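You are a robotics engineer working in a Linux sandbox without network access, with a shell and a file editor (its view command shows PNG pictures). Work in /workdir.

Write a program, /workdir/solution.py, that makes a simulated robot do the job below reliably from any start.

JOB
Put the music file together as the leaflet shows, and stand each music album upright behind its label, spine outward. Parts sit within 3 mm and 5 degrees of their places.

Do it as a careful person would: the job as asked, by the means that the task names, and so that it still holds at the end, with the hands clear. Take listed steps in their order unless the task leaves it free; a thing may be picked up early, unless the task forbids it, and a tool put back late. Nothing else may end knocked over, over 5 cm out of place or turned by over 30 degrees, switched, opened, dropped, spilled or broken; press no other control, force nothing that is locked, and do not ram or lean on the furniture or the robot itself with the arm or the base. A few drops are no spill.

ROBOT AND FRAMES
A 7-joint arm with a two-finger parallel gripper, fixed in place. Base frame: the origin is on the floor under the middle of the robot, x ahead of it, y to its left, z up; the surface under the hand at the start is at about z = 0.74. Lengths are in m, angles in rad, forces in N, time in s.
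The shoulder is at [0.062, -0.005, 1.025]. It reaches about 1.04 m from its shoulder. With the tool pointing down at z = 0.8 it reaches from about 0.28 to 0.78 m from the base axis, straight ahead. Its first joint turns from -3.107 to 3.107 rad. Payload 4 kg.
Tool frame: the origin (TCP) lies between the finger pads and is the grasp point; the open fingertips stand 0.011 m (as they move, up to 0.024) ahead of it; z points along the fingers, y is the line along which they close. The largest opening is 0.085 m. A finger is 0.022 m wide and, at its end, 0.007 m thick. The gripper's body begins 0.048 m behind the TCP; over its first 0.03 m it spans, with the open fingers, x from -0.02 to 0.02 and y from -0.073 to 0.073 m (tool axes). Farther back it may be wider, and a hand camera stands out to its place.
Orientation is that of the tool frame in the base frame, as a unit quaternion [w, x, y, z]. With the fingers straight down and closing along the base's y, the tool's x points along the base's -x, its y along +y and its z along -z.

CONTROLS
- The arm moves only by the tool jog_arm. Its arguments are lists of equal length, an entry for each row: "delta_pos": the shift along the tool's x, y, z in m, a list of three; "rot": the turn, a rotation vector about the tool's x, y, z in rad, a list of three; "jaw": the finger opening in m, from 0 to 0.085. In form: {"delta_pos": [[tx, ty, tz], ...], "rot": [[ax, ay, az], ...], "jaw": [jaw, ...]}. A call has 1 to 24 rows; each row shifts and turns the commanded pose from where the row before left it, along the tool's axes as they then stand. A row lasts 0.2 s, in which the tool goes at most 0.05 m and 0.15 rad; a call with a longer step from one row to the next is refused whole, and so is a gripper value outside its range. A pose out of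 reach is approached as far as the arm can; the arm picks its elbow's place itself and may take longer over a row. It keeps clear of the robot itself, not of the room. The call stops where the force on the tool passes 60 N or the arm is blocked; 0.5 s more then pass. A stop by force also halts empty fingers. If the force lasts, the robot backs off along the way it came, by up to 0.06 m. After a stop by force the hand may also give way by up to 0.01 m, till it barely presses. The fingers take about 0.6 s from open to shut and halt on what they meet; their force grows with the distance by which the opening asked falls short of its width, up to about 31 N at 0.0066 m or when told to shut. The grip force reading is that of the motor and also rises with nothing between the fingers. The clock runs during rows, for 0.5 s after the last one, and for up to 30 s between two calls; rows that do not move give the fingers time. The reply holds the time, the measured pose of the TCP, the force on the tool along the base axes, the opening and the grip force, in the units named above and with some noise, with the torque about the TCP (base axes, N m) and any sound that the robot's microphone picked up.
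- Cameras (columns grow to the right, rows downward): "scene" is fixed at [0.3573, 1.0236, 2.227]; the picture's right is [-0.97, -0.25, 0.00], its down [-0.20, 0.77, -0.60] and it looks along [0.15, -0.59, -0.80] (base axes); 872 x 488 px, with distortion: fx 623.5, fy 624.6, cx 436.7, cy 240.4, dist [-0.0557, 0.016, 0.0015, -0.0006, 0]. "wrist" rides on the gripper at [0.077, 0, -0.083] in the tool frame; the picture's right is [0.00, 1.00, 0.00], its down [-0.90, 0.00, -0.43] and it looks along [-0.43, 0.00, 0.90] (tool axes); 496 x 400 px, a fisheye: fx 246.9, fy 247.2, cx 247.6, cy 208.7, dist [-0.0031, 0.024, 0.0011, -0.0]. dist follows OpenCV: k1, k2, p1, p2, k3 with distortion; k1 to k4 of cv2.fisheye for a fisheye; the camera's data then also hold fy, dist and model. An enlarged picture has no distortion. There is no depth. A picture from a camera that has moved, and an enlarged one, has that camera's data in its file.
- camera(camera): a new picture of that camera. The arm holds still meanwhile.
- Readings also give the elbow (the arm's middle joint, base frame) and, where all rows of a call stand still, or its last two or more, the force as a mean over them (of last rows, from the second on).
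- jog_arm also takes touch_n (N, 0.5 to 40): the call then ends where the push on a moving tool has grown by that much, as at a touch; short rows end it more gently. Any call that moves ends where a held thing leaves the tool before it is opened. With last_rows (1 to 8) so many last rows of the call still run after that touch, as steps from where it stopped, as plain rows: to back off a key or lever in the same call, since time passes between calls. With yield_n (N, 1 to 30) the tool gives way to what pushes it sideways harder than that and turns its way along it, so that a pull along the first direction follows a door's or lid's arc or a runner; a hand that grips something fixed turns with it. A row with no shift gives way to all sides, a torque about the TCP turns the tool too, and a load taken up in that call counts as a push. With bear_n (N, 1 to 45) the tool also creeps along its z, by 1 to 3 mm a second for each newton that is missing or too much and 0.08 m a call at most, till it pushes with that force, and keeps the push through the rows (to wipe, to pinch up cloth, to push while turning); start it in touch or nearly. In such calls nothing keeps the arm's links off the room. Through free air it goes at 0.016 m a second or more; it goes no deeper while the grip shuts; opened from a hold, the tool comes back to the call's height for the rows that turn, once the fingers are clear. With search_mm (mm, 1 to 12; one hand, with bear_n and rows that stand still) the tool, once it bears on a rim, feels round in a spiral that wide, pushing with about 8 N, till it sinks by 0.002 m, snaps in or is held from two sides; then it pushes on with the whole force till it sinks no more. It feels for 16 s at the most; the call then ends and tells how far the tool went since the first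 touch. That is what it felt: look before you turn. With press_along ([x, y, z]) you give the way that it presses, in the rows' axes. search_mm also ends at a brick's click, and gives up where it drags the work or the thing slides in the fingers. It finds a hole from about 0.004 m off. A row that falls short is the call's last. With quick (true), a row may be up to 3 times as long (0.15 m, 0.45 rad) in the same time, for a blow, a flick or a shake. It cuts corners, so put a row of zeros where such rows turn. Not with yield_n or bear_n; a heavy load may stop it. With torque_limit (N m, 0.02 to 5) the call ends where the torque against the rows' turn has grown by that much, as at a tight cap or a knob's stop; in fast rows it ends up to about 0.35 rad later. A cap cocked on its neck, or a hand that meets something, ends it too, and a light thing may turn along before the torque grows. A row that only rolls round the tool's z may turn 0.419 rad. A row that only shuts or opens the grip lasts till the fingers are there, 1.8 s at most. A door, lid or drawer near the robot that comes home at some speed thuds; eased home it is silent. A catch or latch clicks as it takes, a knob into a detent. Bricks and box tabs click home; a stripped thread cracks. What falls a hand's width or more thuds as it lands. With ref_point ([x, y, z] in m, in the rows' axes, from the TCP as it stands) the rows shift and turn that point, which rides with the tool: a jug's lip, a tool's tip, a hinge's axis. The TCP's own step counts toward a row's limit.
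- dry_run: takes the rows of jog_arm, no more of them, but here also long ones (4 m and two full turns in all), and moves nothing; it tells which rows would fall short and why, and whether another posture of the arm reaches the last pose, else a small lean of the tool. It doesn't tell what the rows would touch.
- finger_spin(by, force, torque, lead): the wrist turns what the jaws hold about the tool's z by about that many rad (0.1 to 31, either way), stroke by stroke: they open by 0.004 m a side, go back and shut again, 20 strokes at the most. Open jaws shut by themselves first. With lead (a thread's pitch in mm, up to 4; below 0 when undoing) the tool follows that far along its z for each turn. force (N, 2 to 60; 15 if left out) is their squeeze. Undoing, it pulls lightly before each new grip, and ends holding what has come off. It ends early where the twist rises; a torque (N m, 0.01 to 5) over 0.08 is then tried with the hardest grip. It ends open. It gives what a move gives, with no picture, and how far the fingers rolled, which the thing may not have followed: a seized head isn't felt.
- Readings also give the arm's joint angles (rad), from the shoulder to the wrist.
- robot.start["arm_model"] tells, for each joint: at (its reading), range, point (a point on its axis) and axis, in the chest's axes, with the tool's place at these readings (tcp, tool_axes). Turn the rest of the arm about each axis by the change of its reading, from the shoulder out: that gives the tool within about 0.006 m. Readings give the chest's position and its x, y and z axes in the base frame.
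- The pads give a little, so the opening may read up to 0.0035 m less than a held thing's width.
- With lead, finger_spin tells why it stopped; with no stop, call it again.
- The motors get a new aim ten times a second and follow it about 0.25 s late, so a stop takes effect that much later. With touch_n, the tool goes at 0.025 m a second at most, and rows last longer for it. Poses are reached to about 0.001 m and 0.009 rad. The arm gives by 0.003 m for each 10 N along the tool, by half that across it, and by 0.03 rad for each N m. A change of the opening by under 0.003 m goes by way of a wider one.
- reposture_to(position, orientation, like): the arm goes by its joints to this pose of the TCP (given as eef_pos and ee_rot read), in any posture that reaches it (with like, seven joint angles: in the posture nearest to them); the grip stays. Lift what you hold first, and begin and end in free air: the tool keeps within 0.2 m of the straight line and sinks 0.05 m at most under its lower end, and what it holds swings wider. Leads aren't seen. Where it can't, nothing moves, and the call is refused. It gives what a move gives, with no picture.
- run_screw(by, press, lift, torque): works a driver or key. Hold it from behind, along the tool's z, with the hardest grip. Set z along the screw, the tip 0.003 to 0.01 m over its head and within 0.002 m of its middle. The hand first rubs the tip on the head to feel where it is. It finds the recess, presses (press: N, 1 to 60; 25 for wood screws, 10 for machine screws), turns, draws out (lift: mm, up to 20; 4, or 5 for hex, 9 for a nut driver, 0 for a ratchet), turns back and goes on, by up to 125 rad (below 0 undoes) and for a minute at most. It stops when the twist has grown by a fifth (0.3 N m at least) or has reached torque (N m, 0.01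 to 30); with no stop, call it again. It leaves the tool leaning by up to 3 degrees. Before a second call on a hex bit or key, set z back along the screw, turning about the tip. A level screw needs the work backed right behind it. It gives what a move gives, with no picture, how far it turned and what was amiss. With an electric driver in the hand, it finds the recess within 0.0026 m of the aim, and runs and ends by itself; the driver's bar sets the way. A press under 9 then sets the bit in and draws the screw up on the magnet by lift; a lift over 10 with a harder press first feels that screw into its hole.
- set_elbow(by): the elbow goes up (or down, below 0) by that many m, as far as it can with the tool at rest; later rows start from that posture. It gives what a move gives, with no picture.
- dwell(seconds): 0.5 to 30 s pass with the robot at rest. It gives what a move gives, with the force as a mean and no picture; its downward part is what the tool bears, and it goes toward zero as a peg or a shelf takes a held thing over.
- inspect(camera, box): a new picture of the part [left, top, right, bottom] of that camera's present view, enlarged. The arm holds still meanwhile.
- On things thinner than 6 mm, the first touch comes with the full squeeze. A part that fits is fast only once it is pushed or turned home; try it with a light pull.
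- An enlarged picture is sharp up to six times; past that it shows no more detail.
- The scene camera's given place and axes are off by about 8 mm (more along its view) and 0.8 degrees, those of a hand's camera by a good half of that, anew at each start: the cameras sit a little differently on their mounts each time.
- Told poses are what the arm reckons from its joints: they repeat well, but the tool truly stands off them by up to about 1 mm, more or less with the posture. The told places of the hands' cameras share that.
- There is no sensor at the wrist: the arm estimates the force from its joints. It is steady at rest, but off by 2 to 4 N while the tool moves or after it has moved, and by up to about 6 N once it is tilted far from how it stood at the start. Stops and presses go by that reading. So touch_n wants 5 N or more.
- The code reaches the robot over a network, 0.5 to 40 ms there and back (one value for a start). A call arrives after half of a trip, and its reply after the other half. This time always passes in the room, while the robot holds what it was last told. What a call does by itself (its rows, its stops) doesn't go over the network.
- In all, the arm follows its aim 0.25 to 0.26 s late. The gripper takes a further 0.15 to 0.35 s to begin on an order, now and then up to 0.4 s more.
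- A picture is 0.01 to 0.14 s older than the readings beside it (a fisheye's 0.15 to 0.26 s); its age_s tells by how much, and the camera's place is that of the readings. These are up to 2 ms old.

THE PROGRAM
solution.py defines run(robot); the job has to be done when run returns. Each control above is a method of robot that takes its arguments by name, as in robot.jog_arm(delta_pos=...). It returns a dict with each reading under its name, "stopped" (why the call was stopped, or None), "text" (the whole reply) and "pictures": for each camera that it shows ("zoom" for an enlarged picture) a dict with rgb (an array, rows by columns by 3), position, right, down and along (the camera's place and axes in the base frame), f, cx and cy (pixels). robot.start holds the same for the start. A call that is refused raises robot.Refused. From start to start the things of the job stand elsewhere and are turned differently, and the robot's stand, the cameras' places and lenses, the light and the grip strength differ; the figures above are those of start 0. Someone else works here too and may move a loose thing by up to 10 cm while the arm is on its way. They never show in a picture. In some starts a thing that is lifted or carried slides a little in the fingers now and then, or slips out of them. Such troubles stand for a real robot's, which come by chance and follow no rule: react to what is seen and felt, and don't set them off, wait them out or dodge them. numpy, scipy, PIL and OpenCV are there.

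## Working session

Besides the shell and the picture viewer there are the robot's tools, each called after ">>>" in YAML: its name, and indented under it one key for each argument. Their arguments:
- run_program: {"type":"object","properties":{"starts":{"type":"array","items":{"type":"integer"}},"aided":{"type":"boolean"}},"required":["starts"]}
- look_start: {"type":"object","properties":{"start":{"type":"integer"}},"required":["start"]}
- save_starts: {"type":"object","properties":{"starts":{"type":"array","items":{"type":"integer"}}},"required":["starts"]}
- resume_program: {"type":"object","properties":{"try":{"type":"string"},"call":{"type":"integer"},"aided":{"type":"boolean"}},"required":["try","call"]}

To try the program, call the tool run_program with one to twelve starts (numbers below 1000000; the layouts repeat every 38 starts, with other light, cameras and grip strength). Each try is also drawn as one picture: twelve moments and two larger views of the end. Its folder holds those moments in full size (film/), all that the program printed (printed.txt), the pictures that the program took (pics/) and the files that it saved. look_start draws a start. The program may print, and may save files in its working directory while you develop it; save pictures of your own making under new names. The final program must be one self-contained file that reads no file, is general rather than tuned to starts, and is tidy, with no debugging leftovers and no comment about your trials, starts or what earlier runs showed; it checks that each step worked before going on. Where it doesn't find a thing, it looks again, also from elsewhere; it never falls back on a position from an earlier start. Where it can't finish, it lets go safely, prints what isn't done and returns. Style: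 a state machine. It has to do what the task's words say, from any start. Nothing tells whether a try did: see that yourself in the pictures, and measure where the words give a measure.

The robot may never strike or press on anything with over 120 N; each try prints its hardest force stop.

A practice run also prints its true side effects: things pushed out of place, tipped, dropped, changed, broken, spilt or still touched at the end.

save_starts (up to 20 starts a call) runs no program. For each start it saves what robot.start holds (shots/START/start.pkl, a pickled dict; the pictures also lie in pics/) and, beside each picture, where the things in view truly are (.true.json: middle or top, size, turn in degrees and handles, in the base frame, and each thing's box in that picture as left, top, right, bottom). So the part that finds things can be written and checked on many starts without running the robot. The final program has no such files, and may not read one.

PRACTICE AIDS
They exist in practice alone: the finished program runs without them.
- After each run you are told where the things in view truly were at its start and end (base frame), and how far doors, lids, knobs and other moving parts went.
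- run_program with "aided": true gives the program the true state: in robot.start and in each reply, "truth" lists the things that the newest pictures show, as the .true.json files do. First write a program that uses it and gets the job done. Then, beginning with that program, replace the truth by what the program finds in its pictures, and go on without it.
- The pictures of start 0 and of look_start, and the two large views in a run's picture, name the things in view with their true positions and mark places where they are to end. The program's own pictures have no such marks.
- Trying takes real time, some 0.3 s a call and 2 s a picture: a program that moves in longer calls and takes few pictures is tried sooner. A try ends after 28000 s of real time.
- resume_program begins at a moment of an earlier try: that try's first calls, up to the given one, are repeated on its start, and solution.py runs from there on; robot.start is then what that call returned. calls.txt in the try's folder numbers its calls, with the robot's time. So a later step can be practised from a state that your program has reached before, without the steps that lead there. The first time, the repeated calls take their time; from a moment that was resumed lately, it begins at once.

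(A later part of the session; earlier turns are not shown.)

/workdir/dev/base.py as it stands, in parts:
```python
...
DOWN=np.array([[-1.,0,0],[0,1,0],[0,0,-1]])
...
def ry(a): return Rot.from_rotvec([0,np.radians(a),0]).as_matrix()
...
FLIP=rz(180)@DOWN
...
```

View /workdir/pics/m1.png

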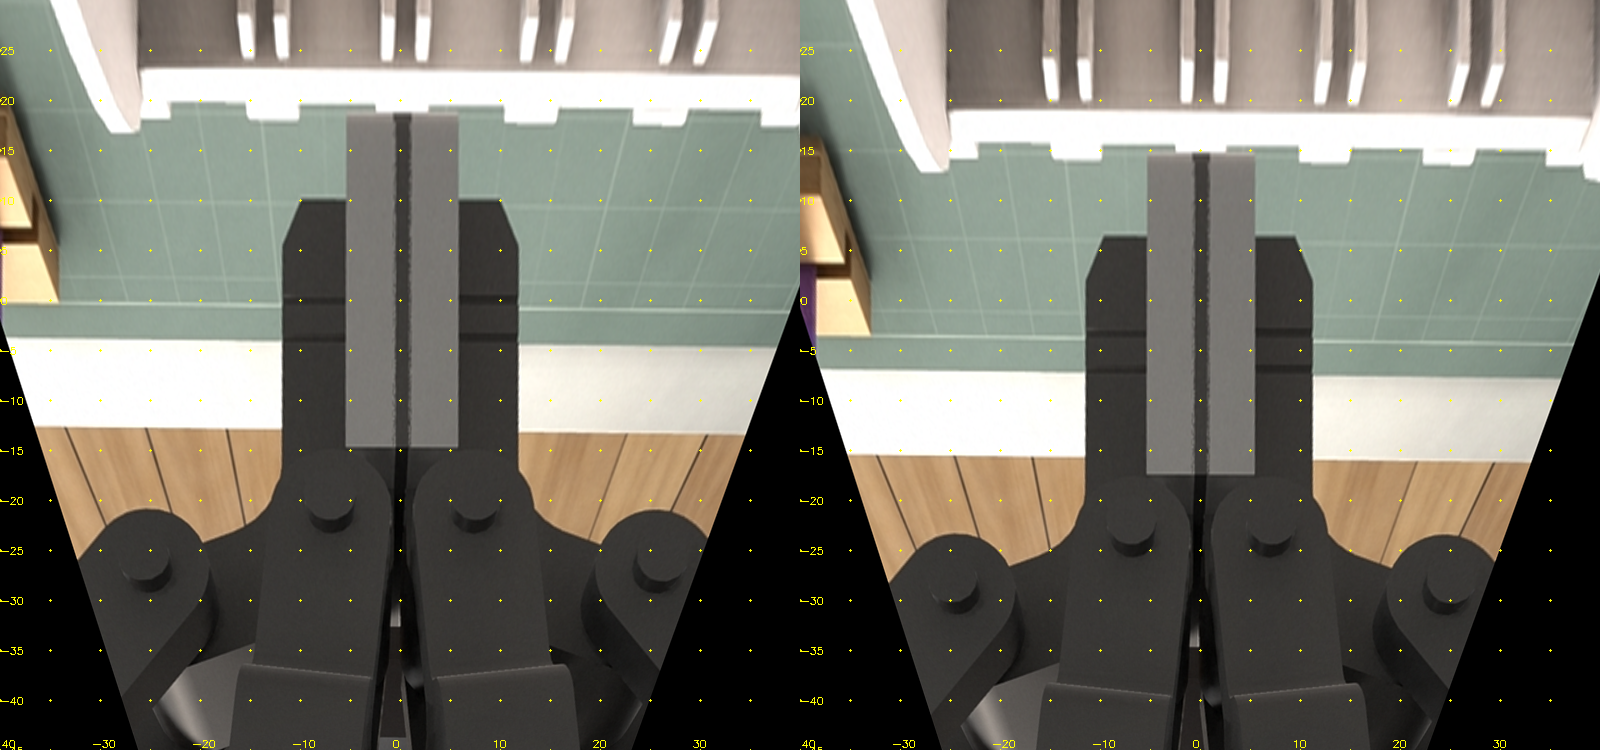

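```bash
cd /workdir; cat > dev/kin.py <<'E'
import sys; sys.path.insert(0,'dev')
from base import *
np.set_printoptions(precision=2,suppress=True,linewidth=160)
d=pickle.load(open('shots/0/start.pkl','rb')); M=d['arm_model']; CH=np.array(d['chest position'])
AT=np.array(M['at']); PT=np.array(M['point'])+CH; AX=np.array(M['axis']); AX/=np.linalg.norm(AX,axis=1)[:,None]; RG=np.array(M['range'])
def fk(q):
    R=np.eye(3);t=np.zeros(3);P=[];A=[]
    for i in range(7):
        P.append(R@PT[i]+t);A.append(R@AX[i])
        Ri=Rot.from_rotvec(AX[i]*(q[i]-AT[i])).as_matrix()
        t=t+R@(PT[i]-Ri@PT[i]);R=R@Ri
    return R@(np.array(M['tcp'])+CH)+t,R@np.array(M['tool_axes']).T,np.array(P),np.array(A)
def ik(p,R,q,pull=0.05):
    q=np.array(q,float); q0=q.copy()
    for it in range(200):
        pp,RR,P,A=fk(q); e=np.r_[p-pp,0.3*Rot.from_matrix(R@RR.T).as_rotvec()]
        J=np.vstack([np.cross(A,pp-P).T,0.3*A.T]); Ji=J.T@np.linalg.inv(J@J.T+1e-4*np.eye(6))
        n=np.zeros(7); n[2]=-q[2]*pull
        dq=Ji@e+(np.eye(7)-Ji@J)@n*(it<150); q=np.clip(q+dq*min(1,0.3/abs(dq).max()),RG[:,0],RG[:,1])
    return q,np.linalg.norm(e),P[3]
if __name__=='__main__':
    print(fk(np.zeros(7))[2],fk(np.zeros(7))[0])
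    print(fk([0.108, 0.644, 0.159, 1.093, -0.101, 1.417, 0.038])[0]*1e3)
    for xc,ys in ((0.505,(-0.223,-0.307,-0.407)),(0.555,(-0.165,-0.257,-0.457)),(0.655,(-0.123,-0.273,-0.407))):
        for y in ys:
            for al in (45,55):
                p=np.array([xc-0.105+0.01,y,0.895]); az=np.arctan2(y,p[0])
                print(xc,y,al,*ik(p,ry(-al)@DOWN,[az,0.3,0,1.8,0,0.8,-2.8]))
    for xf in (0.524,0.574,0.674):
      for y in (-0.1,0,0.12):
        for al in (45,55):
          for z in (0.96,1.07):
            p=np.array([xf-0.068,y,z])
            print(xf,y,al,z,*ik(p,ry(al-90)@FLIP,[0,0.3,0,1.8,0,0.8,0]))
E
python3 dev/kin.py
```

```text
[[ 0.06  0.    0.9 ]
 [ 0.06 -0.01  1.02]
 [ 0.06 -0.01  1.24]
 [ 0.06 -0.01  1.45]
 [ 0.06  0.    1.65]
 [ 0.06  0.    1.76]
 [ 0.06  0.    1.93]] [0.06 0.   2.07]
[ 621.42   19.28 1000.8 ]
0.505 -0.223 45 [-1.84  0.74 -1.15  2.41 -0.23 -0.13 -1.92] 5.151943252691617e-16 [-0.02 -0.27  1.34]
0.505 -0.223 55 [-1.88  0.86 -1.05  2.49  0.47 -0.35 -2.42] 3.7258676022543455e-16 [-0.04 -0.3   1.3 ]
0.505 -0.307 45 [-1.2   0.49 -0.04  2.2  -1.47  0.69 -0.66] 4.1575984887175733e-16 [ 0.13 -0.19  1.4 ]
0.505 -0.307 55 [-2.03  1.04 -1.2   2.24 -0.71 -0.03 -1.13] 6.776665418851911e-16 [-0.11 -0.32  1.24]
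0.505 -0.407 45 [-1.28  0.62 -0.03  1.9  -1.21  0.78 -0.9 ] 3.175898198927003e-16 [ 0.12 -0.23  1.37]
0.505 -0.407 55 [-1.37  0.69 -0.04  1.95 -1.42  0.91 -0.62] 2.4546601724954835e-16 [ 0.11 -0.26  1.35]
0.555 -0.165 45 [-1.24  0.47 -0.65  2.46  0.62 -0.38 -3.05] 1.917584080070673e-11 [ 0.11 -0.18  1.4 ]
0.555 -0.165 55 [-1.04  0.55 -0.26  2.53  0.76 -0.85 -3.04] 0.030676780087886914 [ 0.17 -0.19  1.38]
0.555 -0.257 45 [-1.69  0.76 -1.06  2.24 -0.4  -0.07 -1.79] 1.0271008796917718e-15 [ 0.02 -0.28  1.33]
0.555 -0.257 55 [-1.77  0.9  -1.05  2.33  0.36 -0.27 -2.37] 3.2869337644421317e-16 [-0.01 -0.32  1.29]
0.555 -0.457 45 [-1.22  0.72 -0.04  1.67 -1.13  0.79 -1.1 ] 7.585855225501026e-16 [ 0.15 -0.26  1.34]
0.555 -0.457 55 [-1.29  0.78 -0.05  1.74 -1.37  0.89 -0.8 ] 6.76576236173714e-16 [ 0.14 -0.28  1.33]
0.655 -0.123 45 [-0.74  0.5  -0.42  2.28  0.33 -0.34 -3.05] 6.833146152152121e-14 [ 0.2  -0.14  1.4 ]
0.655 -0.123 55 [-0.67  0.58 -0.27  2.41  0.4  -0.74 -3.05] 7.778252972627257e-09 [ 0.24 -0.15  1.38]
0.655 -0.273 45 [-1.35  0.76 -0.86  2.   -0.48 -0.01 -1.84] 3.449359964155398e-16 [ 0.12 -0.28  1.33]
0.655 -0.273 55 [-1.44  0.86 -0.89  2.1   0.47 -0.26 -2.65] 7.970027545276892e-16 [ 0.1  -0.32  1.3 ]
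0.655 -0.407 45 [-1.01  0.72 -0.06  1.66 -1.2   0.63 -1.2 ] 4.720422157794843e-16 [ 0.2  -0.24  1.34]
0.655 -0.407 55 [-1.15  0.78 -0.19  1.75 -1.51  0.66 -0.8 ] 5.836743765309096e-16 [ 0.18 -0.27  1.32]
0.524 -0.1 45 0.96 [-0.53  0.08 -0.01  2.49 -1.95  0.39  2.36] 6.406544878033582e-16 [ 0.09 -0.02  1.44]
0.524 -0.1 45 1.07 [-0.49 -0.17  0.03  2.25 -0.81  0.49  1.13] 2.789308992858593e-16 [-0.01  0.03  1.44]
0.524 -0.1 55 0.96 [-0.44  0.06 -0.    2.33 -0.95  0.3   1.3 ] 3.0688603066774134e-16 [ 0.08 -0.02  1.44]
0.524 -0.1 55 1.07 [-0.43 -0.12  0.01  2.08 -0.4   0.66  0.69] 3.898879035686964e-16 [0.01 0.02 1.44]
0.524 0 45 0.96 [-0.04  0.03 -0.03  2.53  0.02 -0.23 -0.01] 0.018665705275831532 [ 0.07 -0.01  1.45]
0.524 0 45 1.07 [-0.01 -0.25  0.    2.29 -0.02  0.31  0.02] 4.716365344170148e-16 [-0.04 -0.    1.43]
0.524 0 55 0.96 [-0.01  0.02 -0.    2.39 -0.03  0.13  0.03] 5.731134052347005e-16 [ 0.07 -0.01  1.45]
0.524 0 55 1.07 [-0.01 -0.18 -0.    2.12 -0.01  0.58  0.01] 2.889338874324437e-16 [-0.01 -0.    1.44]
0.524 0.12 45 0.96 [ 0.6   0.1   0.    2.47  1.85  0.42 -2.31] 4.1591632745796775e-16 [0.1  0.02 1.44]
0.524 0.12 45 1.07 [ 0.56 -0.15 -0.02  2.22  0.86  0.54 -1.23] 4.206855342469555e-16 [ 0.01 -0.04  1.44]
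0.524 0.12 55 0.96 [ 0.5   0.08  0.    2.31  0.97  0.34 -1.36] 3.2832108762841017e-16 [0.09 0.01 1.44]
0.524 0.12 55 1.07 [ 0.49 -0.1  -0.01  2.06  0.45  0.68 -0.78] 1.1775609424377945e-16 [ 0.03 -0.02  1.44]
0.574 -0.1 45 0.96 [-1.17  0.29 -0.89  2.35  0.32 -0.15  0.05] 5.535186812597949e-16 [ 0.1  -0.11  1.43]
0.574 -0.1 45 1.07 [-0.41 -0.06  0.01  2.15 -0.78  0.42  1.04] 9.33909967723834e-16 [0.04 0.   1.44]
0.574 -0.1 55 0.96 [-0.37  0.16 -0.02  2.21 -0.84  0.27  1.12] 5.463824081098723e-16 [ 0.12 -0.03  1.44]
0.574 -0.1 55 1.07 [-0.36 -0.01  0.    1.98 -0.36  0.62  0.59] 5.23079701324215e-16 [ 0.06 -0.    1.45]
0.574 0 45 0.96 [-0.01  0.13 -0.    2.43  0.02 -0.21 -0.01] 2.3204166414883083e-16 [ 0.12 -0.01  1.44]
0.574 0 45 1.07 [-0.01 -0.11 -0.    2.2  -0.02  0.27  0.02] 3.2096111995070437e-16 [ 0.01 -0.01  1.44]
0.574 0 55 0.96 [-0.01  0.13 -0.    2.26 -0.02  0.14  0.02] 3.316475479065933e-16 [ 0.11 -0.01  1.44]
0.574 0 55 1.07 [-0.01 -0.05 -0.    2.02 -0.01  0.56  0.01] 6.080739615542108e-16 [ 0.04 -0.01  1.45]
0.574 0.12 45 0.96 [ 1.39  0.3   1.13  2.38 -0.03 -0.11 -0.36] 3.370952265702566e-16 [0.09 0.13 1.43]
0.574 0.12 45 1.07 [ 0.48 -0.04 -0.01  2.13  0.83  0.46 -1.12] 5.162075501132753e-16 [ 0.05 -0.01  1.45]
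0.574 0.12 55 0.96 [ 0.43  0.18  0.01  2.19  0.87  0.31 -1.19] 4.603631091547292e-16 [0.13 0.03 1.44]
0.574 0.12 55 1.07 [ 0.41  0.01 -0.    1.96  0.4   0.64 -0.67] 4.931002998262254e-16 [ 0.07 -0.    1.45]
0.674 -0.1 45 0.96 [-0.73  0.4  -0.55  2.09 -0.02 -0.07  0.32] 2.7910679819431726e-16 [ 0.18 -0.11  1.41]
0.674 -0.1 45 1.07 [-0.3   0.16 -0.    1.92 -0.62  0.37  0.8 ] 4.944142103144287e-16 [ 0.12 -0.03  1.44]
0.674 -0.1 55 0.96 [-0.3   0.35 -0.04  1.94 -0.49  0.29  0.7 ] 2.7535705658370526e-16 [ 0.2  -0.05  1.42]
0.674 -0.1 55 1.07 [-0.27  0.21 -0.    1.73 -0.26  0.63  0.44] 1.2712959175203506e-16 [ 0.14 -0.03  1.44]
0.674 0 45 0.96 [-0.01  0.32 -0.01  2.15  0.01 -0.11 -0.  ] 2.5049779555586806e-16 [ 0.19 -0.01  1.42]
0.674 0 45 1.07 [-0.    0.13 -0.    1.96 -0.01  0.27  0.01] 3.9356387405543696e-16 [ 0.11 -0.01  1.44]
0.674 0 55 0.96 [-0.    0.33 -0.    1.98 -0.01  0.23  0.01] 2.4045609302381383e-16 [ 0.19 -0.01  1.42]
0.674 0 55 1.07 [-0.    0.18 -0.    1.77 -0.    0.58  0.01] 7.104618151615908e-16 [ 0.14 -0.01  1.44]
0.674 0.12 45 0.96 [ 0.84  0.4   0.65  2.11  0.13 -0.05 -0.47] 6.141369473366273e-16 [0.18 0.12 1.41]
0.674 0.12 45 1.07 [ 0.35  0.17  0.    1.9   0.67  0.4  -0.88] 1.1778505168610666e-16 [0.13 0.02 1.44]
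0.674 0.12 55 0.96 [ 0.34  0.36  0.04  1.92  0.55  0.32 -0.78] 4.47528061180024e-16 [0.2  0.04 1.42]
0.674 0.12 55 1.07 [ 0.31  0.22  0.    1.71  0.3   0.64 -0.5 ] 2.2463106634909756e-16 [0.15 0.02 1.44]
```

```bash
cd /workdir; ls; ls dev runs; cat dev/base.py
```

```text
dev
pics
runs
shots
solution.py
start0
dev:
ba0.py
base.py
cal0.npy
kin.py
meas.pkl
measure.py
mont.py
ortho.py

runs:
002_start1
004_start0
005_start0
006_start0
007_start0
008_start0
009_start0
import numpy as np, cv2, pickle
from scipy.spatial.transform import Rotation as Rot
DOWN=np.array([[-1.,0,0],[0,1,0],[0,0,-1]])
def q2R(q): return Rot.from_quat([q[1],q[2],q[3],q[0]]).as_matrix()
def R2q(R):
    x,y,z,w=Rot.from_matrix(R).as_quat(); return [float(w),float(x),float(y),float(z)]
def rx(a): return Rot.from_rotvec([np.radians(a),0,0]).as_matrix()
def ry(a): return Rot.from_rotvec([0,np.radians(a),0]).as_matrix()
def rz(a): return Rot.from_rotvec([0,0,np.radians(a)]).as_matrix()
class Arm:
    def __init__(s,robot):
        s.r=robot; s.jaw=0.085; s.take(robot.start); s.n=0; s.cp=s.p.copy(); s.cR=s.R.copy(); s.quiet=False
    def take(s,o):
        s.o=o
        if 'eef_pos' in o:
            s.p=np.array(o['eef_pos']); s.R=q2R(o['ee_rot'])
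        return o
    def rows(s,p,R,step=0.045,rstep=0.14):
        d=np.array(p)-s.cp; rv=Rot.from_matrix(s.cR.T@R).as_rotvec()
        n=int(max(1,np.ceil(np.linalg.norm(d)/step),np.ceil(np.linalg.norm(rv)/rstep)))
        D=[];W=[];Rc=s.cR.copy()
        for i in range(n):
            D.append((Rc.T@d/n).tolist());W.append((rv/n).tolist());Rc=Rc@Rot.from_rotvec(rv/n).as_matrix()
        return D,W
    def go(s,p,R=None,jaw=None,step=0.045,**kw):
        if R is None: R=s.cR
        if jaw is not None: s.jaw=jaw
        D,W=s.rows(p,R,step)
        for i in range(0,len(D),24):
            o=s.take(s.r.jog_arm(delta_pos=D[i:i+24],rot=W[i:i+24],jaw=[s.jaw]*len(D[i:i+24]),**kw))
            if o['stopped']: print('STOP',o['stopped']); break
        s.cp,s.cR=(s.p.copy(),s.R.copy()) if o['stopped'] or np.linalg.norm(s.p-p)>0.008 else (np.array(p,float),R)
        if not s.quiet: print('go',np.round(p,4),'err mm',np.round((s.p-p)*1e3,1),'deg',np.round(np.degrees(Rot.from_matrix(s.R@R.T).as_rotvec()),2),'F',o['contact_force'],'w',o['gripper_width'],'j',o['joint angles'])
        return o
    def save(s,name,o,key):
        pc=o['pictures'][key]
        pickle.dump(dict(pic=pc,p=s.p,R=s.R,truth=o.get('truth')),open(name+'.pkl','wb'))
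        cv2.imwrite(name+'.png',np.ascontiguousarray(pc['rgb'][...,::-1]))
        return pc
    def cam(s,name,c='wrist'):
        return s.save(name,s.r.camera(camera=c),c)
    def zoom(s,name,box,c='wrist'):
        return s.save(name,s.r.inspect(camera=c,box=[int(v) for v in box]),'zoom')
FLIP=rz(180)@DOWN
CAMP=np.array([0.077,0,-0.083]); CAMZ=np.array([-0.431,0,0.902])
def fish_proj(pc,X):
    d=np.array(X,float)-pc['position']; x,y,z=d@pc['right'],d@pc['down'],d@pc['along']
    r=np.hypot(x,y); th=np.arctan2(r,z); k=pc['dist']
    td=th*(1+k[0]*th**2+k[1]*th**4+k[2]*th**6+k[3]*th**8)
    return np.array([pc['cx']+pc['f']*td*x/(r+1e-12),pc['cy']+pc['fy']*td*y/(r+1e-12)])
def zoom_at(a,name,X,half):
    pc=dict(a.r.start['pictures']['wrist'])
    pc['position']=a.p+a.R@CAMP; pc['along']=a.R@CAMZ; pc['right']=a.R[:,1]; pc['down']=np.cross(pc['along'],pc['right'])
    u,v=fish_proj(pc,X)
    u=np.clip(u,half,496-half); v=np.clip(v,half,400-half)
    return a.zoom(name,[u-half,v-half,u+half,v+half])
def repo(a,p,R,like=None):
    kw={} if like is None else dict(like=like)
    o=a.take(a.r.reposture_to(position=[float(v) for v in p],orientation=R2q(R),**kw))
    a.cp,a.cR=np.array(p,float),R
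    print('repo',np.round(a.p,4),o['joint angles'],o['t'],o['stopped'])
    return o

def look(a,cam,tgt,az):
    """tool pose with the camera at cam; tool z tilted"""
    pass
def wait(a,t=0.5): return a.take(a.r.dwell(seconds=t))

def tr(a,name,near=None):
    L=[t for t in a.o['truth'] if t['name']==name]
    if near is None: return L
    return min(L,key=lambda t:np.linalg.norm(np.array(t['centre'])-near))
def grip(a,w,n=1):
    a.jaw=w
    o=a.take(a.r.jog_arm(delta_pos=[[0,0,0]]*n,rot=[[0,0,0]]*n,jaw=[w]*n))
    print('grip',w,o['gripper_width'],o['grip_force'],o['contact_force'],o['t'])
    return o
def dry(a,p,R):
    d=a.cR.T@(np.array(p)-a.cp); rv=Rot.from_matrix(a.cR.T@R).as_rotvec()
    return a.r.dry_run(delta_pos=[d.tolist()],rot=[rv.tolist()],jaw=[a.jaw])
```

```bash
cd /workdir; cat dev/measure.py; cat dev/kin.py; cat dev/mont.py
```

```text
import pickle,numpy as np,cv2,sys,glob
from scipy.optimize import least_squares
from scipy.spatial.transform import Rotation as Rot
from scipy.ndimage import map_coordinates
sys.path.insert(0,'dev')
from mont import mont
np.set_printoptions(precision=2,suppress=True,linewidth=160)
def proj(pc,X,c):
    R=np.array([pc['right'],pc['down'],pc['along']])
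    d=((X-pc['position'])@R.T-c[:3])@Rot.from_rotvec(c[3:6]).as_matrix()
    return np.stack([pc['cx']+pc['f']*d[...,0]/d[...,2],pc['cy']+pc['f']*d[...,1]/d[...,2]],-1)
def eye(pc,c): return pc['position']+c[:3]@np.array([pc['right'],pc['down'],pc['along']])
def hidden(E,X,B):
    d=X-E; d=np.where(abs(d)<1e-9,1e-9,d)
    t0=(B[None,:,0]+0.2-E)/d[:,None]; t1=(B[None,:,1]-0.2-E)/d[:,None]
    a=np.minimum(t0,t1).max(2); b=np.maximum(t0,t1).min(2)
    return ((a<b)&(a<1)&(b>0)).any(1)
def search(g,uv,n,r,pol=None):
    t=np.stack([-n[:,1],n[:,0]],1); s=np.arange(-r-1,r+1.01,0.5)
    pr=0
    for k in (-1.5,0,1.5):
        q=uv[:,None]+n[:,None]*s[None,:,None]+t[:,None]*k
        pr=pr+map_coordinates(g,[q[...,1],q[...,0]],order=1,mode='nearest')/3
    gr=(pr[:,2:]-pr[:,:-2]); s=s[1:-1]
    gr=np.abs(gr) if pol is None else np.where(pol[:,None]==0,np.abs(gr),gr*pol[:,None])
    k=np.argmax((gr*np.exp(-0.5*(s/r)**2))[:,1:-1],1)+1; i=np.arange(len(k))
    a,b,c=gr[i,k-1],gr[i,k],gr[i,k+1]
    ok=(b>=a)&(b>=c)&(b>2.5)
    return s[k]+0.25*(a-c)/np.minimum(a-2*b+c,-1e-6),b,ok
D0=dict(wi=78,wo=83,xb=90,fw0=-81.5,fw1=-76.5,fwz=88,fr1=-71,frz=85,ri=2.75,ro=5.25,pitch=32,bw0=85,bwz=61,br0=69,br1=80,brz=60,bri=2.75,bro=5.25,
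 ra0=75.3,ra1=79.3,rb0=85.3,rb1=89.3,ry=73,rz=137,lip0=-89.5,lip1=-86.5,lipw=6.2,lipz=78,stw=3.7,stz=78,floor=6,ledge=48,ri_b=2.75,ro_b=5.25,bri_b=2.75,bro_b=5.25,ra0_b=75.3,ra1_b=79.3,rb0_b=85.3)
def model(d):
    B=[];E=[]
    def top(x0,x1,y0,y1,z,z0=0,sides='xXyY',name=''):
        B.append([[x0,min(y0,y1),z0],[x1,max(y0,y1),z]]); y0,y1=min(y0,y1),max(y0,y1)
        if 'x' in sides:E.append(([x0,y0,z],[x0,y1,z],[1,0,0],name))
        if 'X' in sides:E.append(([x1,y0,z],[x1,y1,z],[-1,0,0],name))
        if 'y' in sides:E.append(([x0,y0,z],[x1,y0,z],[0,1,0],name))
        if 'Y' in sides:E.append(([x0,y1,z],[x1,y1,z],[0,-1,0],name))
    top(d['fw0'],d['fw1'],-76,76,d['fwz'],sides='xX',name='fw')
    top(d['bw0'],d['xb'],-72,72,d['bwz'],sides='xX',name='bw')
    for k in (-1.5,-.5,.5,1.5):
        y=k*d['pitch']
        for s in (-1,1):
            top(d['fw1'],d['fr1'],y+s*d['ri'],y+s*d['ro'],d['frz'],sides='XyY',name='fr')
            top(d['br0'],d['br1'],y+s*d['bri'],y+s*d['bro'],d['brz'],name='br')
        top(d['lip0'],d['lip1'],y-d['lipw'],y+d['lipw'],d['lipz'],d['ledge'],name='lip')
        top(d['lip1'],d['fw0'],y-d['stw'],y+d['stw'],d['stz'],d['ledge'],sides='yY',name='stem')
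    for s in (-1,1):
        top(d['ra0'],d['ra1'],s*d['ry'],s*78,d['rz'],sides='xX'+('y' if s>0 else 'Y'),name='ra')
        top(d['rb0'],d['rb1'],s*d['ry'],s*78,d['rz'],sides='xX'+('y' if s>0 else 'Y'),name='rb')
        top(70,d['xb'],s*d['wi'],s*d['wo'],141.5,sides='XyY',name='wall')
        for x0,x1,z in ((-80,-60,85),(-60,-20,105),(-20,30,125),(30,70,137)): top(x0,x1,s*78,s*83,z,sides='')
        E.append(([-70,s*d['wi'],d['floor']],[60,s*d['wi'],d['floor']],[0,0,0],'floor'))
    E.append(([d['fw1'],-75,d['floor']],[d['fw1'],75,d['floor']],[0,0,0],'floor'))
    return np.array(B,float),E
def samples(E,counts=None):
    if counts is None: counts=[int(np.clip(np.linalg.norm(np.subtract(e[0],e[1]))/3,2,16)) for e in E]
    X=[];T=[];I=[]
    for e,n in zip(E,counts):
        a,b=np.array(e[0],float),np.array(e[1],float)
        for t in (np.arange(n)+1)/(n+1): X.append(a+(b-a)*t);T.append((b-a)/np.linalg.norm(b-a));I.append(e[2])
    return np.array(X),np.array(T),np.array(I,float),counts
if __name__=='__main__':
    files=sorted(glob.glob('runs/008_start0/[A-J]?.pkl'))+[f'runs/006_start0/{n}.pkl' for n in 'A0 A1 A2 B0 B1 C1 D1 D2 D3 D4 E1 E2'.split()]
    V=[pickle.load(open(f,'rb'))['pic'] for f in files]
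    G=[cv2.GaussianBlur(v['rgb'].astype(np.float32).mean(2),(0,0),0.7) for v in V]
    grp=sorted(set(f[:-5] for f in files)); gi=[grp.index(f[:-5]) for f in files]
    O=np.array([0.624,0,0.747]); cal=np.load('dev/cal0.npy'); d=dict(D0); off=np.zeros((len(grp),3))
    keys=[k for k in d if not k.endswith('_b') and k not in('ledge',)]
    for it,rmm in enumerate((2,1.5,1,1,0.7,0.7)):
        B,E=model(d); X,T,I,cn=samples(E); M=[]
        for v,g,k in zip(V,G,gi):
            W=O+off[k]+X*1e-3; uv=proj(v,W,cal); t=proj(v,W+T*1e-4,cal)-uv; t/=np.linalg.norm(t,axis=1)[:,None]; n=np.stack([-t[:,1],t[:,0]],1)
            pol=np.sign(((proj(v,W+I*1e-4,cal)-uv)*n).sum(1))
            vis=~hidden((eye(v,cal)-O)*1e3,X,B)&(uv>8).all(1)&(uv<488).all(1)
            sc=v['f']/np.linalg.norm(W-v['position'],axis=1).mean()*1e-3
            s,st,ok=search(g,uv,n,max(1.5,rmm*sc),pol)
            i=np.where(vis&ok)[0]; M.append((i,uv[i]+n[i]*s[i,None],n[i],sc))
        def res(x):
            dd=dict(d); dd.update(zip(keys,x[6:6+len(keys)])); X=samples(model(dd)[1],cn)[0]; of=x[6+len(keys):].reshape(-1,3)*1e-3
            r=[((proj(v,O+of[k]+X[i]*1e-3,x[:6]*1e-3)-q)*n).sum(1)/0.6 for v,k,(i,q,n,sc) in zip(V,gi,M)]
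            return np.concatenate(r+[of.ravel()*1e3/0.3])
        x=np.r_[cal*1e3,[d[k] for k in keys],off.ravel()*1e3]
        s=least_squares(res,x,loss='cauchy',max_nfev=6)
        cal=s.x[:6]*1e-3; d.update(zip(keys,s.x[6:6+len(keys)])); off=s.x[6+len(keys):].reshape(-1,3)*1e-3
        print(it,cal*1e3,np.median(abs(s.fun))*0.6,len(s.fun))
    print({k:round(float(d[k]),2) for k in keys}); print(dict(zip([g[5:8]+g[-1] for g in grp],off*1e3)))
    pickle.dump((d,cal,dict(zip(grp,off))),open('dev/meas.pkl','wb'))
    B,E=model(d); X,T,I,cn=samples(E); out=[]
    for f,v,k in zip(files,V,gi):
        im=cv2.resize(v['rgb'][...,::-1],None,fx=2,fy=2,interpolation=cv2.INTER_CUBIC); uv=proj(v,O+off[k]+X*1e-3,cal); vis=~hidden((eye(v,cal)-O)*1e3,X,B)
        for u in uv[vis]: cv2.circle(im,(int(u[0]*2+1),int(u[1]*2+1)),1,(0,0,255),-1)
        cv2.imwrite('/tmp/ov_'+f[5:8]+f[-6:-4]+'.png',im)
import sys; sys.path.insert(0,'dev')
from base import *
np.set_printoptions(precision=2,suppress=True,linewidth=160)
d=pickle.load(open('shots/0/start.pkl','rb')); M=d['arm_model']; CH=np.array(d['chest position'])
AT=np.array(M['at']); PT=np.array(M['point'])+CH; AX=np.array(M['axis']); AX/=np.linalg.norm(AX,axis=1)[:,None]; RG=np.array(M['range'])
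def fk(q):
    R=np.eye(3);t=np.zeros(3);P=[];A=[]
    for i in range(7):
        P.append(R@PT[i]+t);A.append(R@AX[i])
        Ri=Rot.from_rotvec(AX[i]*(q[i]-AT[i])).as_matrix()
        t=t+R@(PT[i]-Ri@PT[i]);R=R@Ri
    return R@(np.array(M['tcp'])+CH)+t,R@np.array(M['tool_axes']).T,np.array(P),np.array(A)
def ik(p,R,q,pull=0.05):
    q=np.array(q,float); q0=q.copy()
    for it in range(200):
        pp,RR,P,A=fk(q); e=np.r_[p-pp,0.3*Rot.from_matrix(R@RR.T).as_rotvec()]
        J=np.vstack([np.cross(A,pp-P).T,0.3*A.T]); Ji=J.T@np.linalg.inv(J@J.T+1e-4*np.eye(6))
        n=np.zeros(7); n[2]=-q[2]*pull
        dq=Ji@e+(np.eye(7)-Ji@J)@n*(it<150); q=np.clip(q+dq*min(1,0.3/abs(dq).max()),RG[:,0],RG[:,1])
    return q,np.linalg.norm(e),P[3]
if __name__=='__main__':
    print(fk(np.zeros(7))[2],fk(np.zeros(7))[0])
    print(fk([0.108, 0.644, 0.159, 1.093, -0.101, 1.417, 0.038])[0]*1e3)
    for xc,ys in ((0.505,(-0.223,-0.307,-0.407)),(0.555,(-0.165,-0.257,-0.457)),(0.655,(-0.123,-0.273,-0.407))):
        for y in ys:
            for al in (45,55):
                p=np.array([xc-0.105+0.01,y,0.895]); az=np.arctan2(y,p[0])
                print(xc,y,al,*ik(p,ry(-al)@DOWN,[az,0.3,0,1.8,0,0.8,-2.8]))
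    for xf in (0.524,0.574,0.674):
      for y in (-0.1,0,0.12):
        for al in (45,55):
          for z in (0.96,1.07):
            p=np.array([xf-0.068,y,z])
            print(xf,y,al,z,*ik(p,ry(al-90)@FLIP,[0,0.3,0,1.8,0,0.8,0]))
import sys,cv2,numpy as np
def mont(files,out,cols=3,scale=1.0,flip=False):
    ims=[]
    for f in files:
        im=cv2.imread(f) if isinstance(f,str) else f
        if scale!=1: im=cv2.resize(im,None,fx=scale,fy=scale,interpolation=cv2.INTER_CUBIC if scale>1 else cv2.INTER_AREA)
        im=im.copy()
        if isinstance(f,str): cv2.putText(im,f.split('/')[-1][:-4],(3,14),0,0.5,(0,255,255),1)
        ims.append(im)
    H=max(i.shape[0] for i in ims);W=max(i.shape[1] for i in ims)
    rows=(len(ims)+cols-1)//cols
    M=np.zeros((rows*H,cols*W,3),np.uint8)
    for k,i in enumerate(ims): M[k//cols*H:k//cols*H+i.shape[0],k%cols*W:k%cols*W+i.shape[1]]=i
    cv2.imwrite(out,M)
if __name__=='__main__':
    d,out,cols,scale=sys.argv[1:5]
    mont([f'{d}/{n}'+('' if n.endswith('.png') else '.png') for n in sys.argv[5:]],'/workdir/pics/'+out+'.png',int(cols),float(scale))
```

View /workdir/start0/pics/000_scene.png

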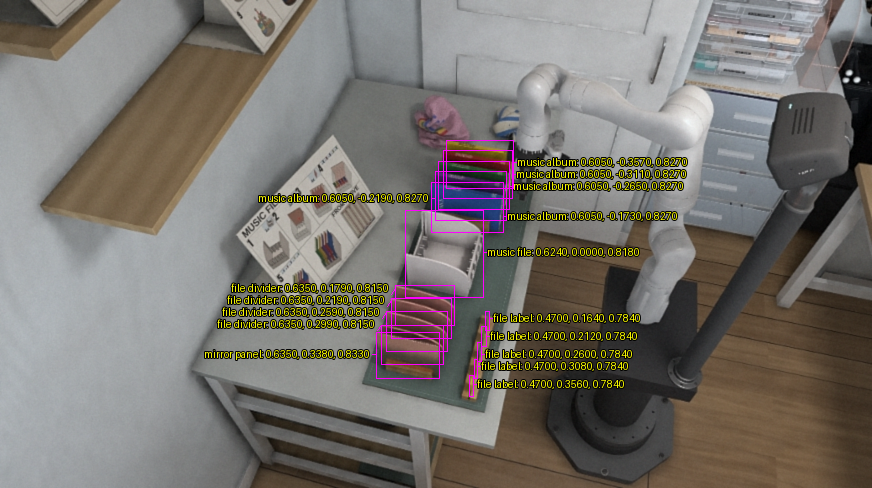

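View /workdir/start0/pics/000_wrist.png

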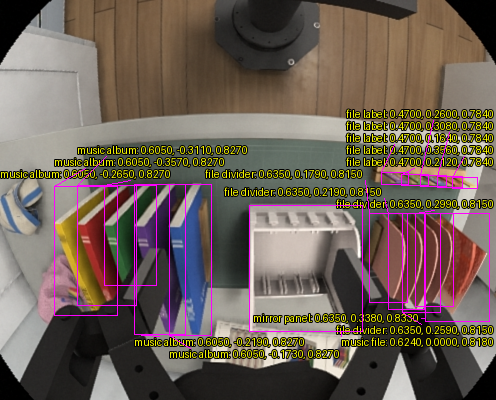

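```bash
cd /workdir; ls runs/008_start0 runs/009_start0 runs/007_start0 runs/006_start0 runs/005_start0 runs/004_start0 | tr '\n' ' '; ls pics; cat shots/0/pics/*wrist*.true.json | head -c 2500
```

```text
runs/004_start0: calls.txt file.pkl file.png filez.pkl filez.png film film.png leaf.pkl leaf.png leaf2.pkl leaf2.png leaf2z.pkl leaf2z.png leafz.pkl leafz.png pics printed.txt solution.py  runs/005_start0: calls.txt div.pkl div.png divz.pkl divz.png film film.png lab.pkl lab.png labz.pkl labz.png leaf.pkl leaf.png lz0.pkl lz0.png lz1.pkl lz1.png lz2.pkl lz2.png lz3.pkl lz3.png lz4.pkl lz4.png lz5.pkl lz5.png pics printed.txt solution.py  runs/006_start0: A0.pkl A0.png A1.pkl A1.png A2.pkl A2.png B0.pkl B0.png B1.pkl B1.png C0.pkl C0.png C1.pkl C1.png D0.pkl D0.png D1.pkl D1.png D2.pkl D2.png D3.pkl D3.png D4.pkl D4.png E1.pkl E1.png E2.pkl E2.png L.pkl L.png L0.pkl L0.png L1.pkl L1.png L2.pkl L2.png L3.pkl L3.png M0.pkl M0.png N0.pkl N0.png calls.txt film film.png pics printed.txt solution.py  runs/007_start0: calls.txt film film.png pics printed.txt shut.pkl shut.png shutz.pkl shutz.png solution.py  runs/008_start0: A0.pkl A0.png A1.pkl A1.png A2.pkl A2.png B0.pkl B0.png B1.pkl B1.png B2.pkl B2.png C0.pkl C0.png C1.pkl C1.png C2.pkl C2.png C3.pkl C3.png D0.pkl D0.png D1.pkl D1.png D2.pkl D2.png E0.pkl E0.png E1.pkl E1.png E2.pkl E2.png E3.pkl E3.png F0.pkl F0.png F1.pkl F1.png F2.pkl F2.png F3.pkl F3.png G0.pkl G0.png G1.pkl G1.png H0.pkl H0.png I0.pkl I0.png I1.pkl I1.png I2.pkl I2.png I3.pkl I3.png J0.pkl J0.png J1.pkl J1.png J2.pkl J2.png calls.txt film film.png pics printed.txt solution.py  runs/009_start0: A0.pkl A0.png B0.pkl B0.png C0.pkl C0.png D0.pkl D0.png E0.pkl E0.png E1.pkl E1.png F0.pkl F0.png F1.pkl F1.png G0.pkl G0.png H0.pkl H0.png I0.pkl I0.png I1.pkl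 I1.png calls.txt film film.png pics printed.txt solution.py x.pkl x.png m0.png
m1.png
m2.png
m3.png
{"time_s": 0.0, "things": [{"name": "mirror panel", "centre": [0.635, 0.338, 0.833], "size": [0.155, 0.004, 0.16], "yaw": 0.0, "tilt": 1, "foot_top_z": [0.753, 0.913], "box": [425, 213, 489, 321]}, {"name": "file divider", "centre": [0.635, 0.299, 0.815], "size": [0.004, 0.157, 0.125], "yaw": -90.0, "tilt": 1, "foot_top_z": [0.753, 0.878], "box": [415, 213, 453, 306]}, {"name": "file divider", "centre": [0.635, 0.259, 0.815], "size": [0.004, 0.157, 0.125], "yaw": -90.0, "tilt": 1, "foot_top_z": [0.753, 0.878], "box": [402, 213, 440, 312]}, {"name": "file divider", "centre": [0.635, 0.219, 0.815], "size": [0.004, 0.157, 0.125], "yaw": -90.0, "tilt": 1, "foot_top_z": [0.753, 0.878], "box": [388, 213, 424, 309]}, {"name": "file divider", "centre": [0.635, 0.179, 0.815], "size": [0.004, 0.157, 0.125], "yaw": -90.0, "tilt": 1, "foot_top_z": [0.753, 0.878], "box": [369, 213, 407, 302]}, {"name": "file label", "centre": [0.47, 0.212, 0.784], "size": [0.024, 0.003, 0.062], "yaw": -90.0, "tilt": 0, "foot_top_z": [0.753, 0.815], "box": [401, 174, 428, 185]}, {"name": "music album", "centre": [0.605, -0.265, 0.827], "size": [0.014, 0.148, 0.21], "yaw": -90.0, "tilt": 90, "foot_top_z": [0.753, 0.901], "box": [104, 185, 156, 285]}, {"name": "file label", "centre": [0.47, 0.356, 0.784], "size": [0.024, 0.003, 0.062], "yaw": -90.0, "tilt": 0, "foot_top_z": [0.753, 0.815], "box": [452, 177, 477, 188]}, {"name": "music album", "centre": [0.605, -0.357, 0.827], "size": [0.014, 0.148, 0.21], "yaw": -90.0, "tilt": 90, "foot_top_z": [0.753, 0.901], "box": [54, 186, 117, 315]}, {"name": "file label", "centre": [0.47, 0.164, 0.784], "size": [0.024, 0.003, 0.062], "yaw": -90.0, "tilt": 0, "foot_top_z":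 [0.753, 0.815], "box": [381, 172, 408, 184]}, {"name": "music album", "centre": [0.605, -0.219, 0.827], "size": [0.014, 0.148, 0.21], "yaw": -90.0, "tilt": 90, "foot_top_z": [0.753, 0.901], "box": [134, 184, 185, 334]}, {"name": "file label", "centre": [0.47, 0.308, 0.784], "size": [0.024, 0.003, 0.062], "yaw": -90.0, "tilt": 0, "foot_top_z": [0.753, 0.815], "box": [437, 176, 462, 187]}, {"name": "music album", "centre": [0.605, -0.311, 0.827], "size": [0.014, 0.148, 0.21], "yaw": -90.0, "tilt": 90, "foot_top_z": [0.753, 0.901], "box": [77, 185, 136, 305]}, {"name": "file label", "centre": [0.47, 0.26, 0.784], "size": [0.024, 0.003, 0.062], "yaw": -90.0, "tilt": 0, "foot_top_z": [0.753, 0.815], "box": [420, 175, 446, 186]}, {"name": "music album", "centre": [0.605, -0.173, 0.827], 
```

```bash
cd /workdir; python3 dev/mont.py runs/009_start0 m0 4 0.8 A0 B0 C0 D0 E0 E1 F0 F1 G0 H0 I0 I1; python3 dev/mont.py runs/008_start0 m1 4 0.8 A0 B0 C0 D0 E0 F0 G0 H0 I0 I1 J0 J1; python3 dev/mont.py runs/006_start0 m2 3 1 L L0 L1 L2 L3 M0
```

```text
(no output)
```

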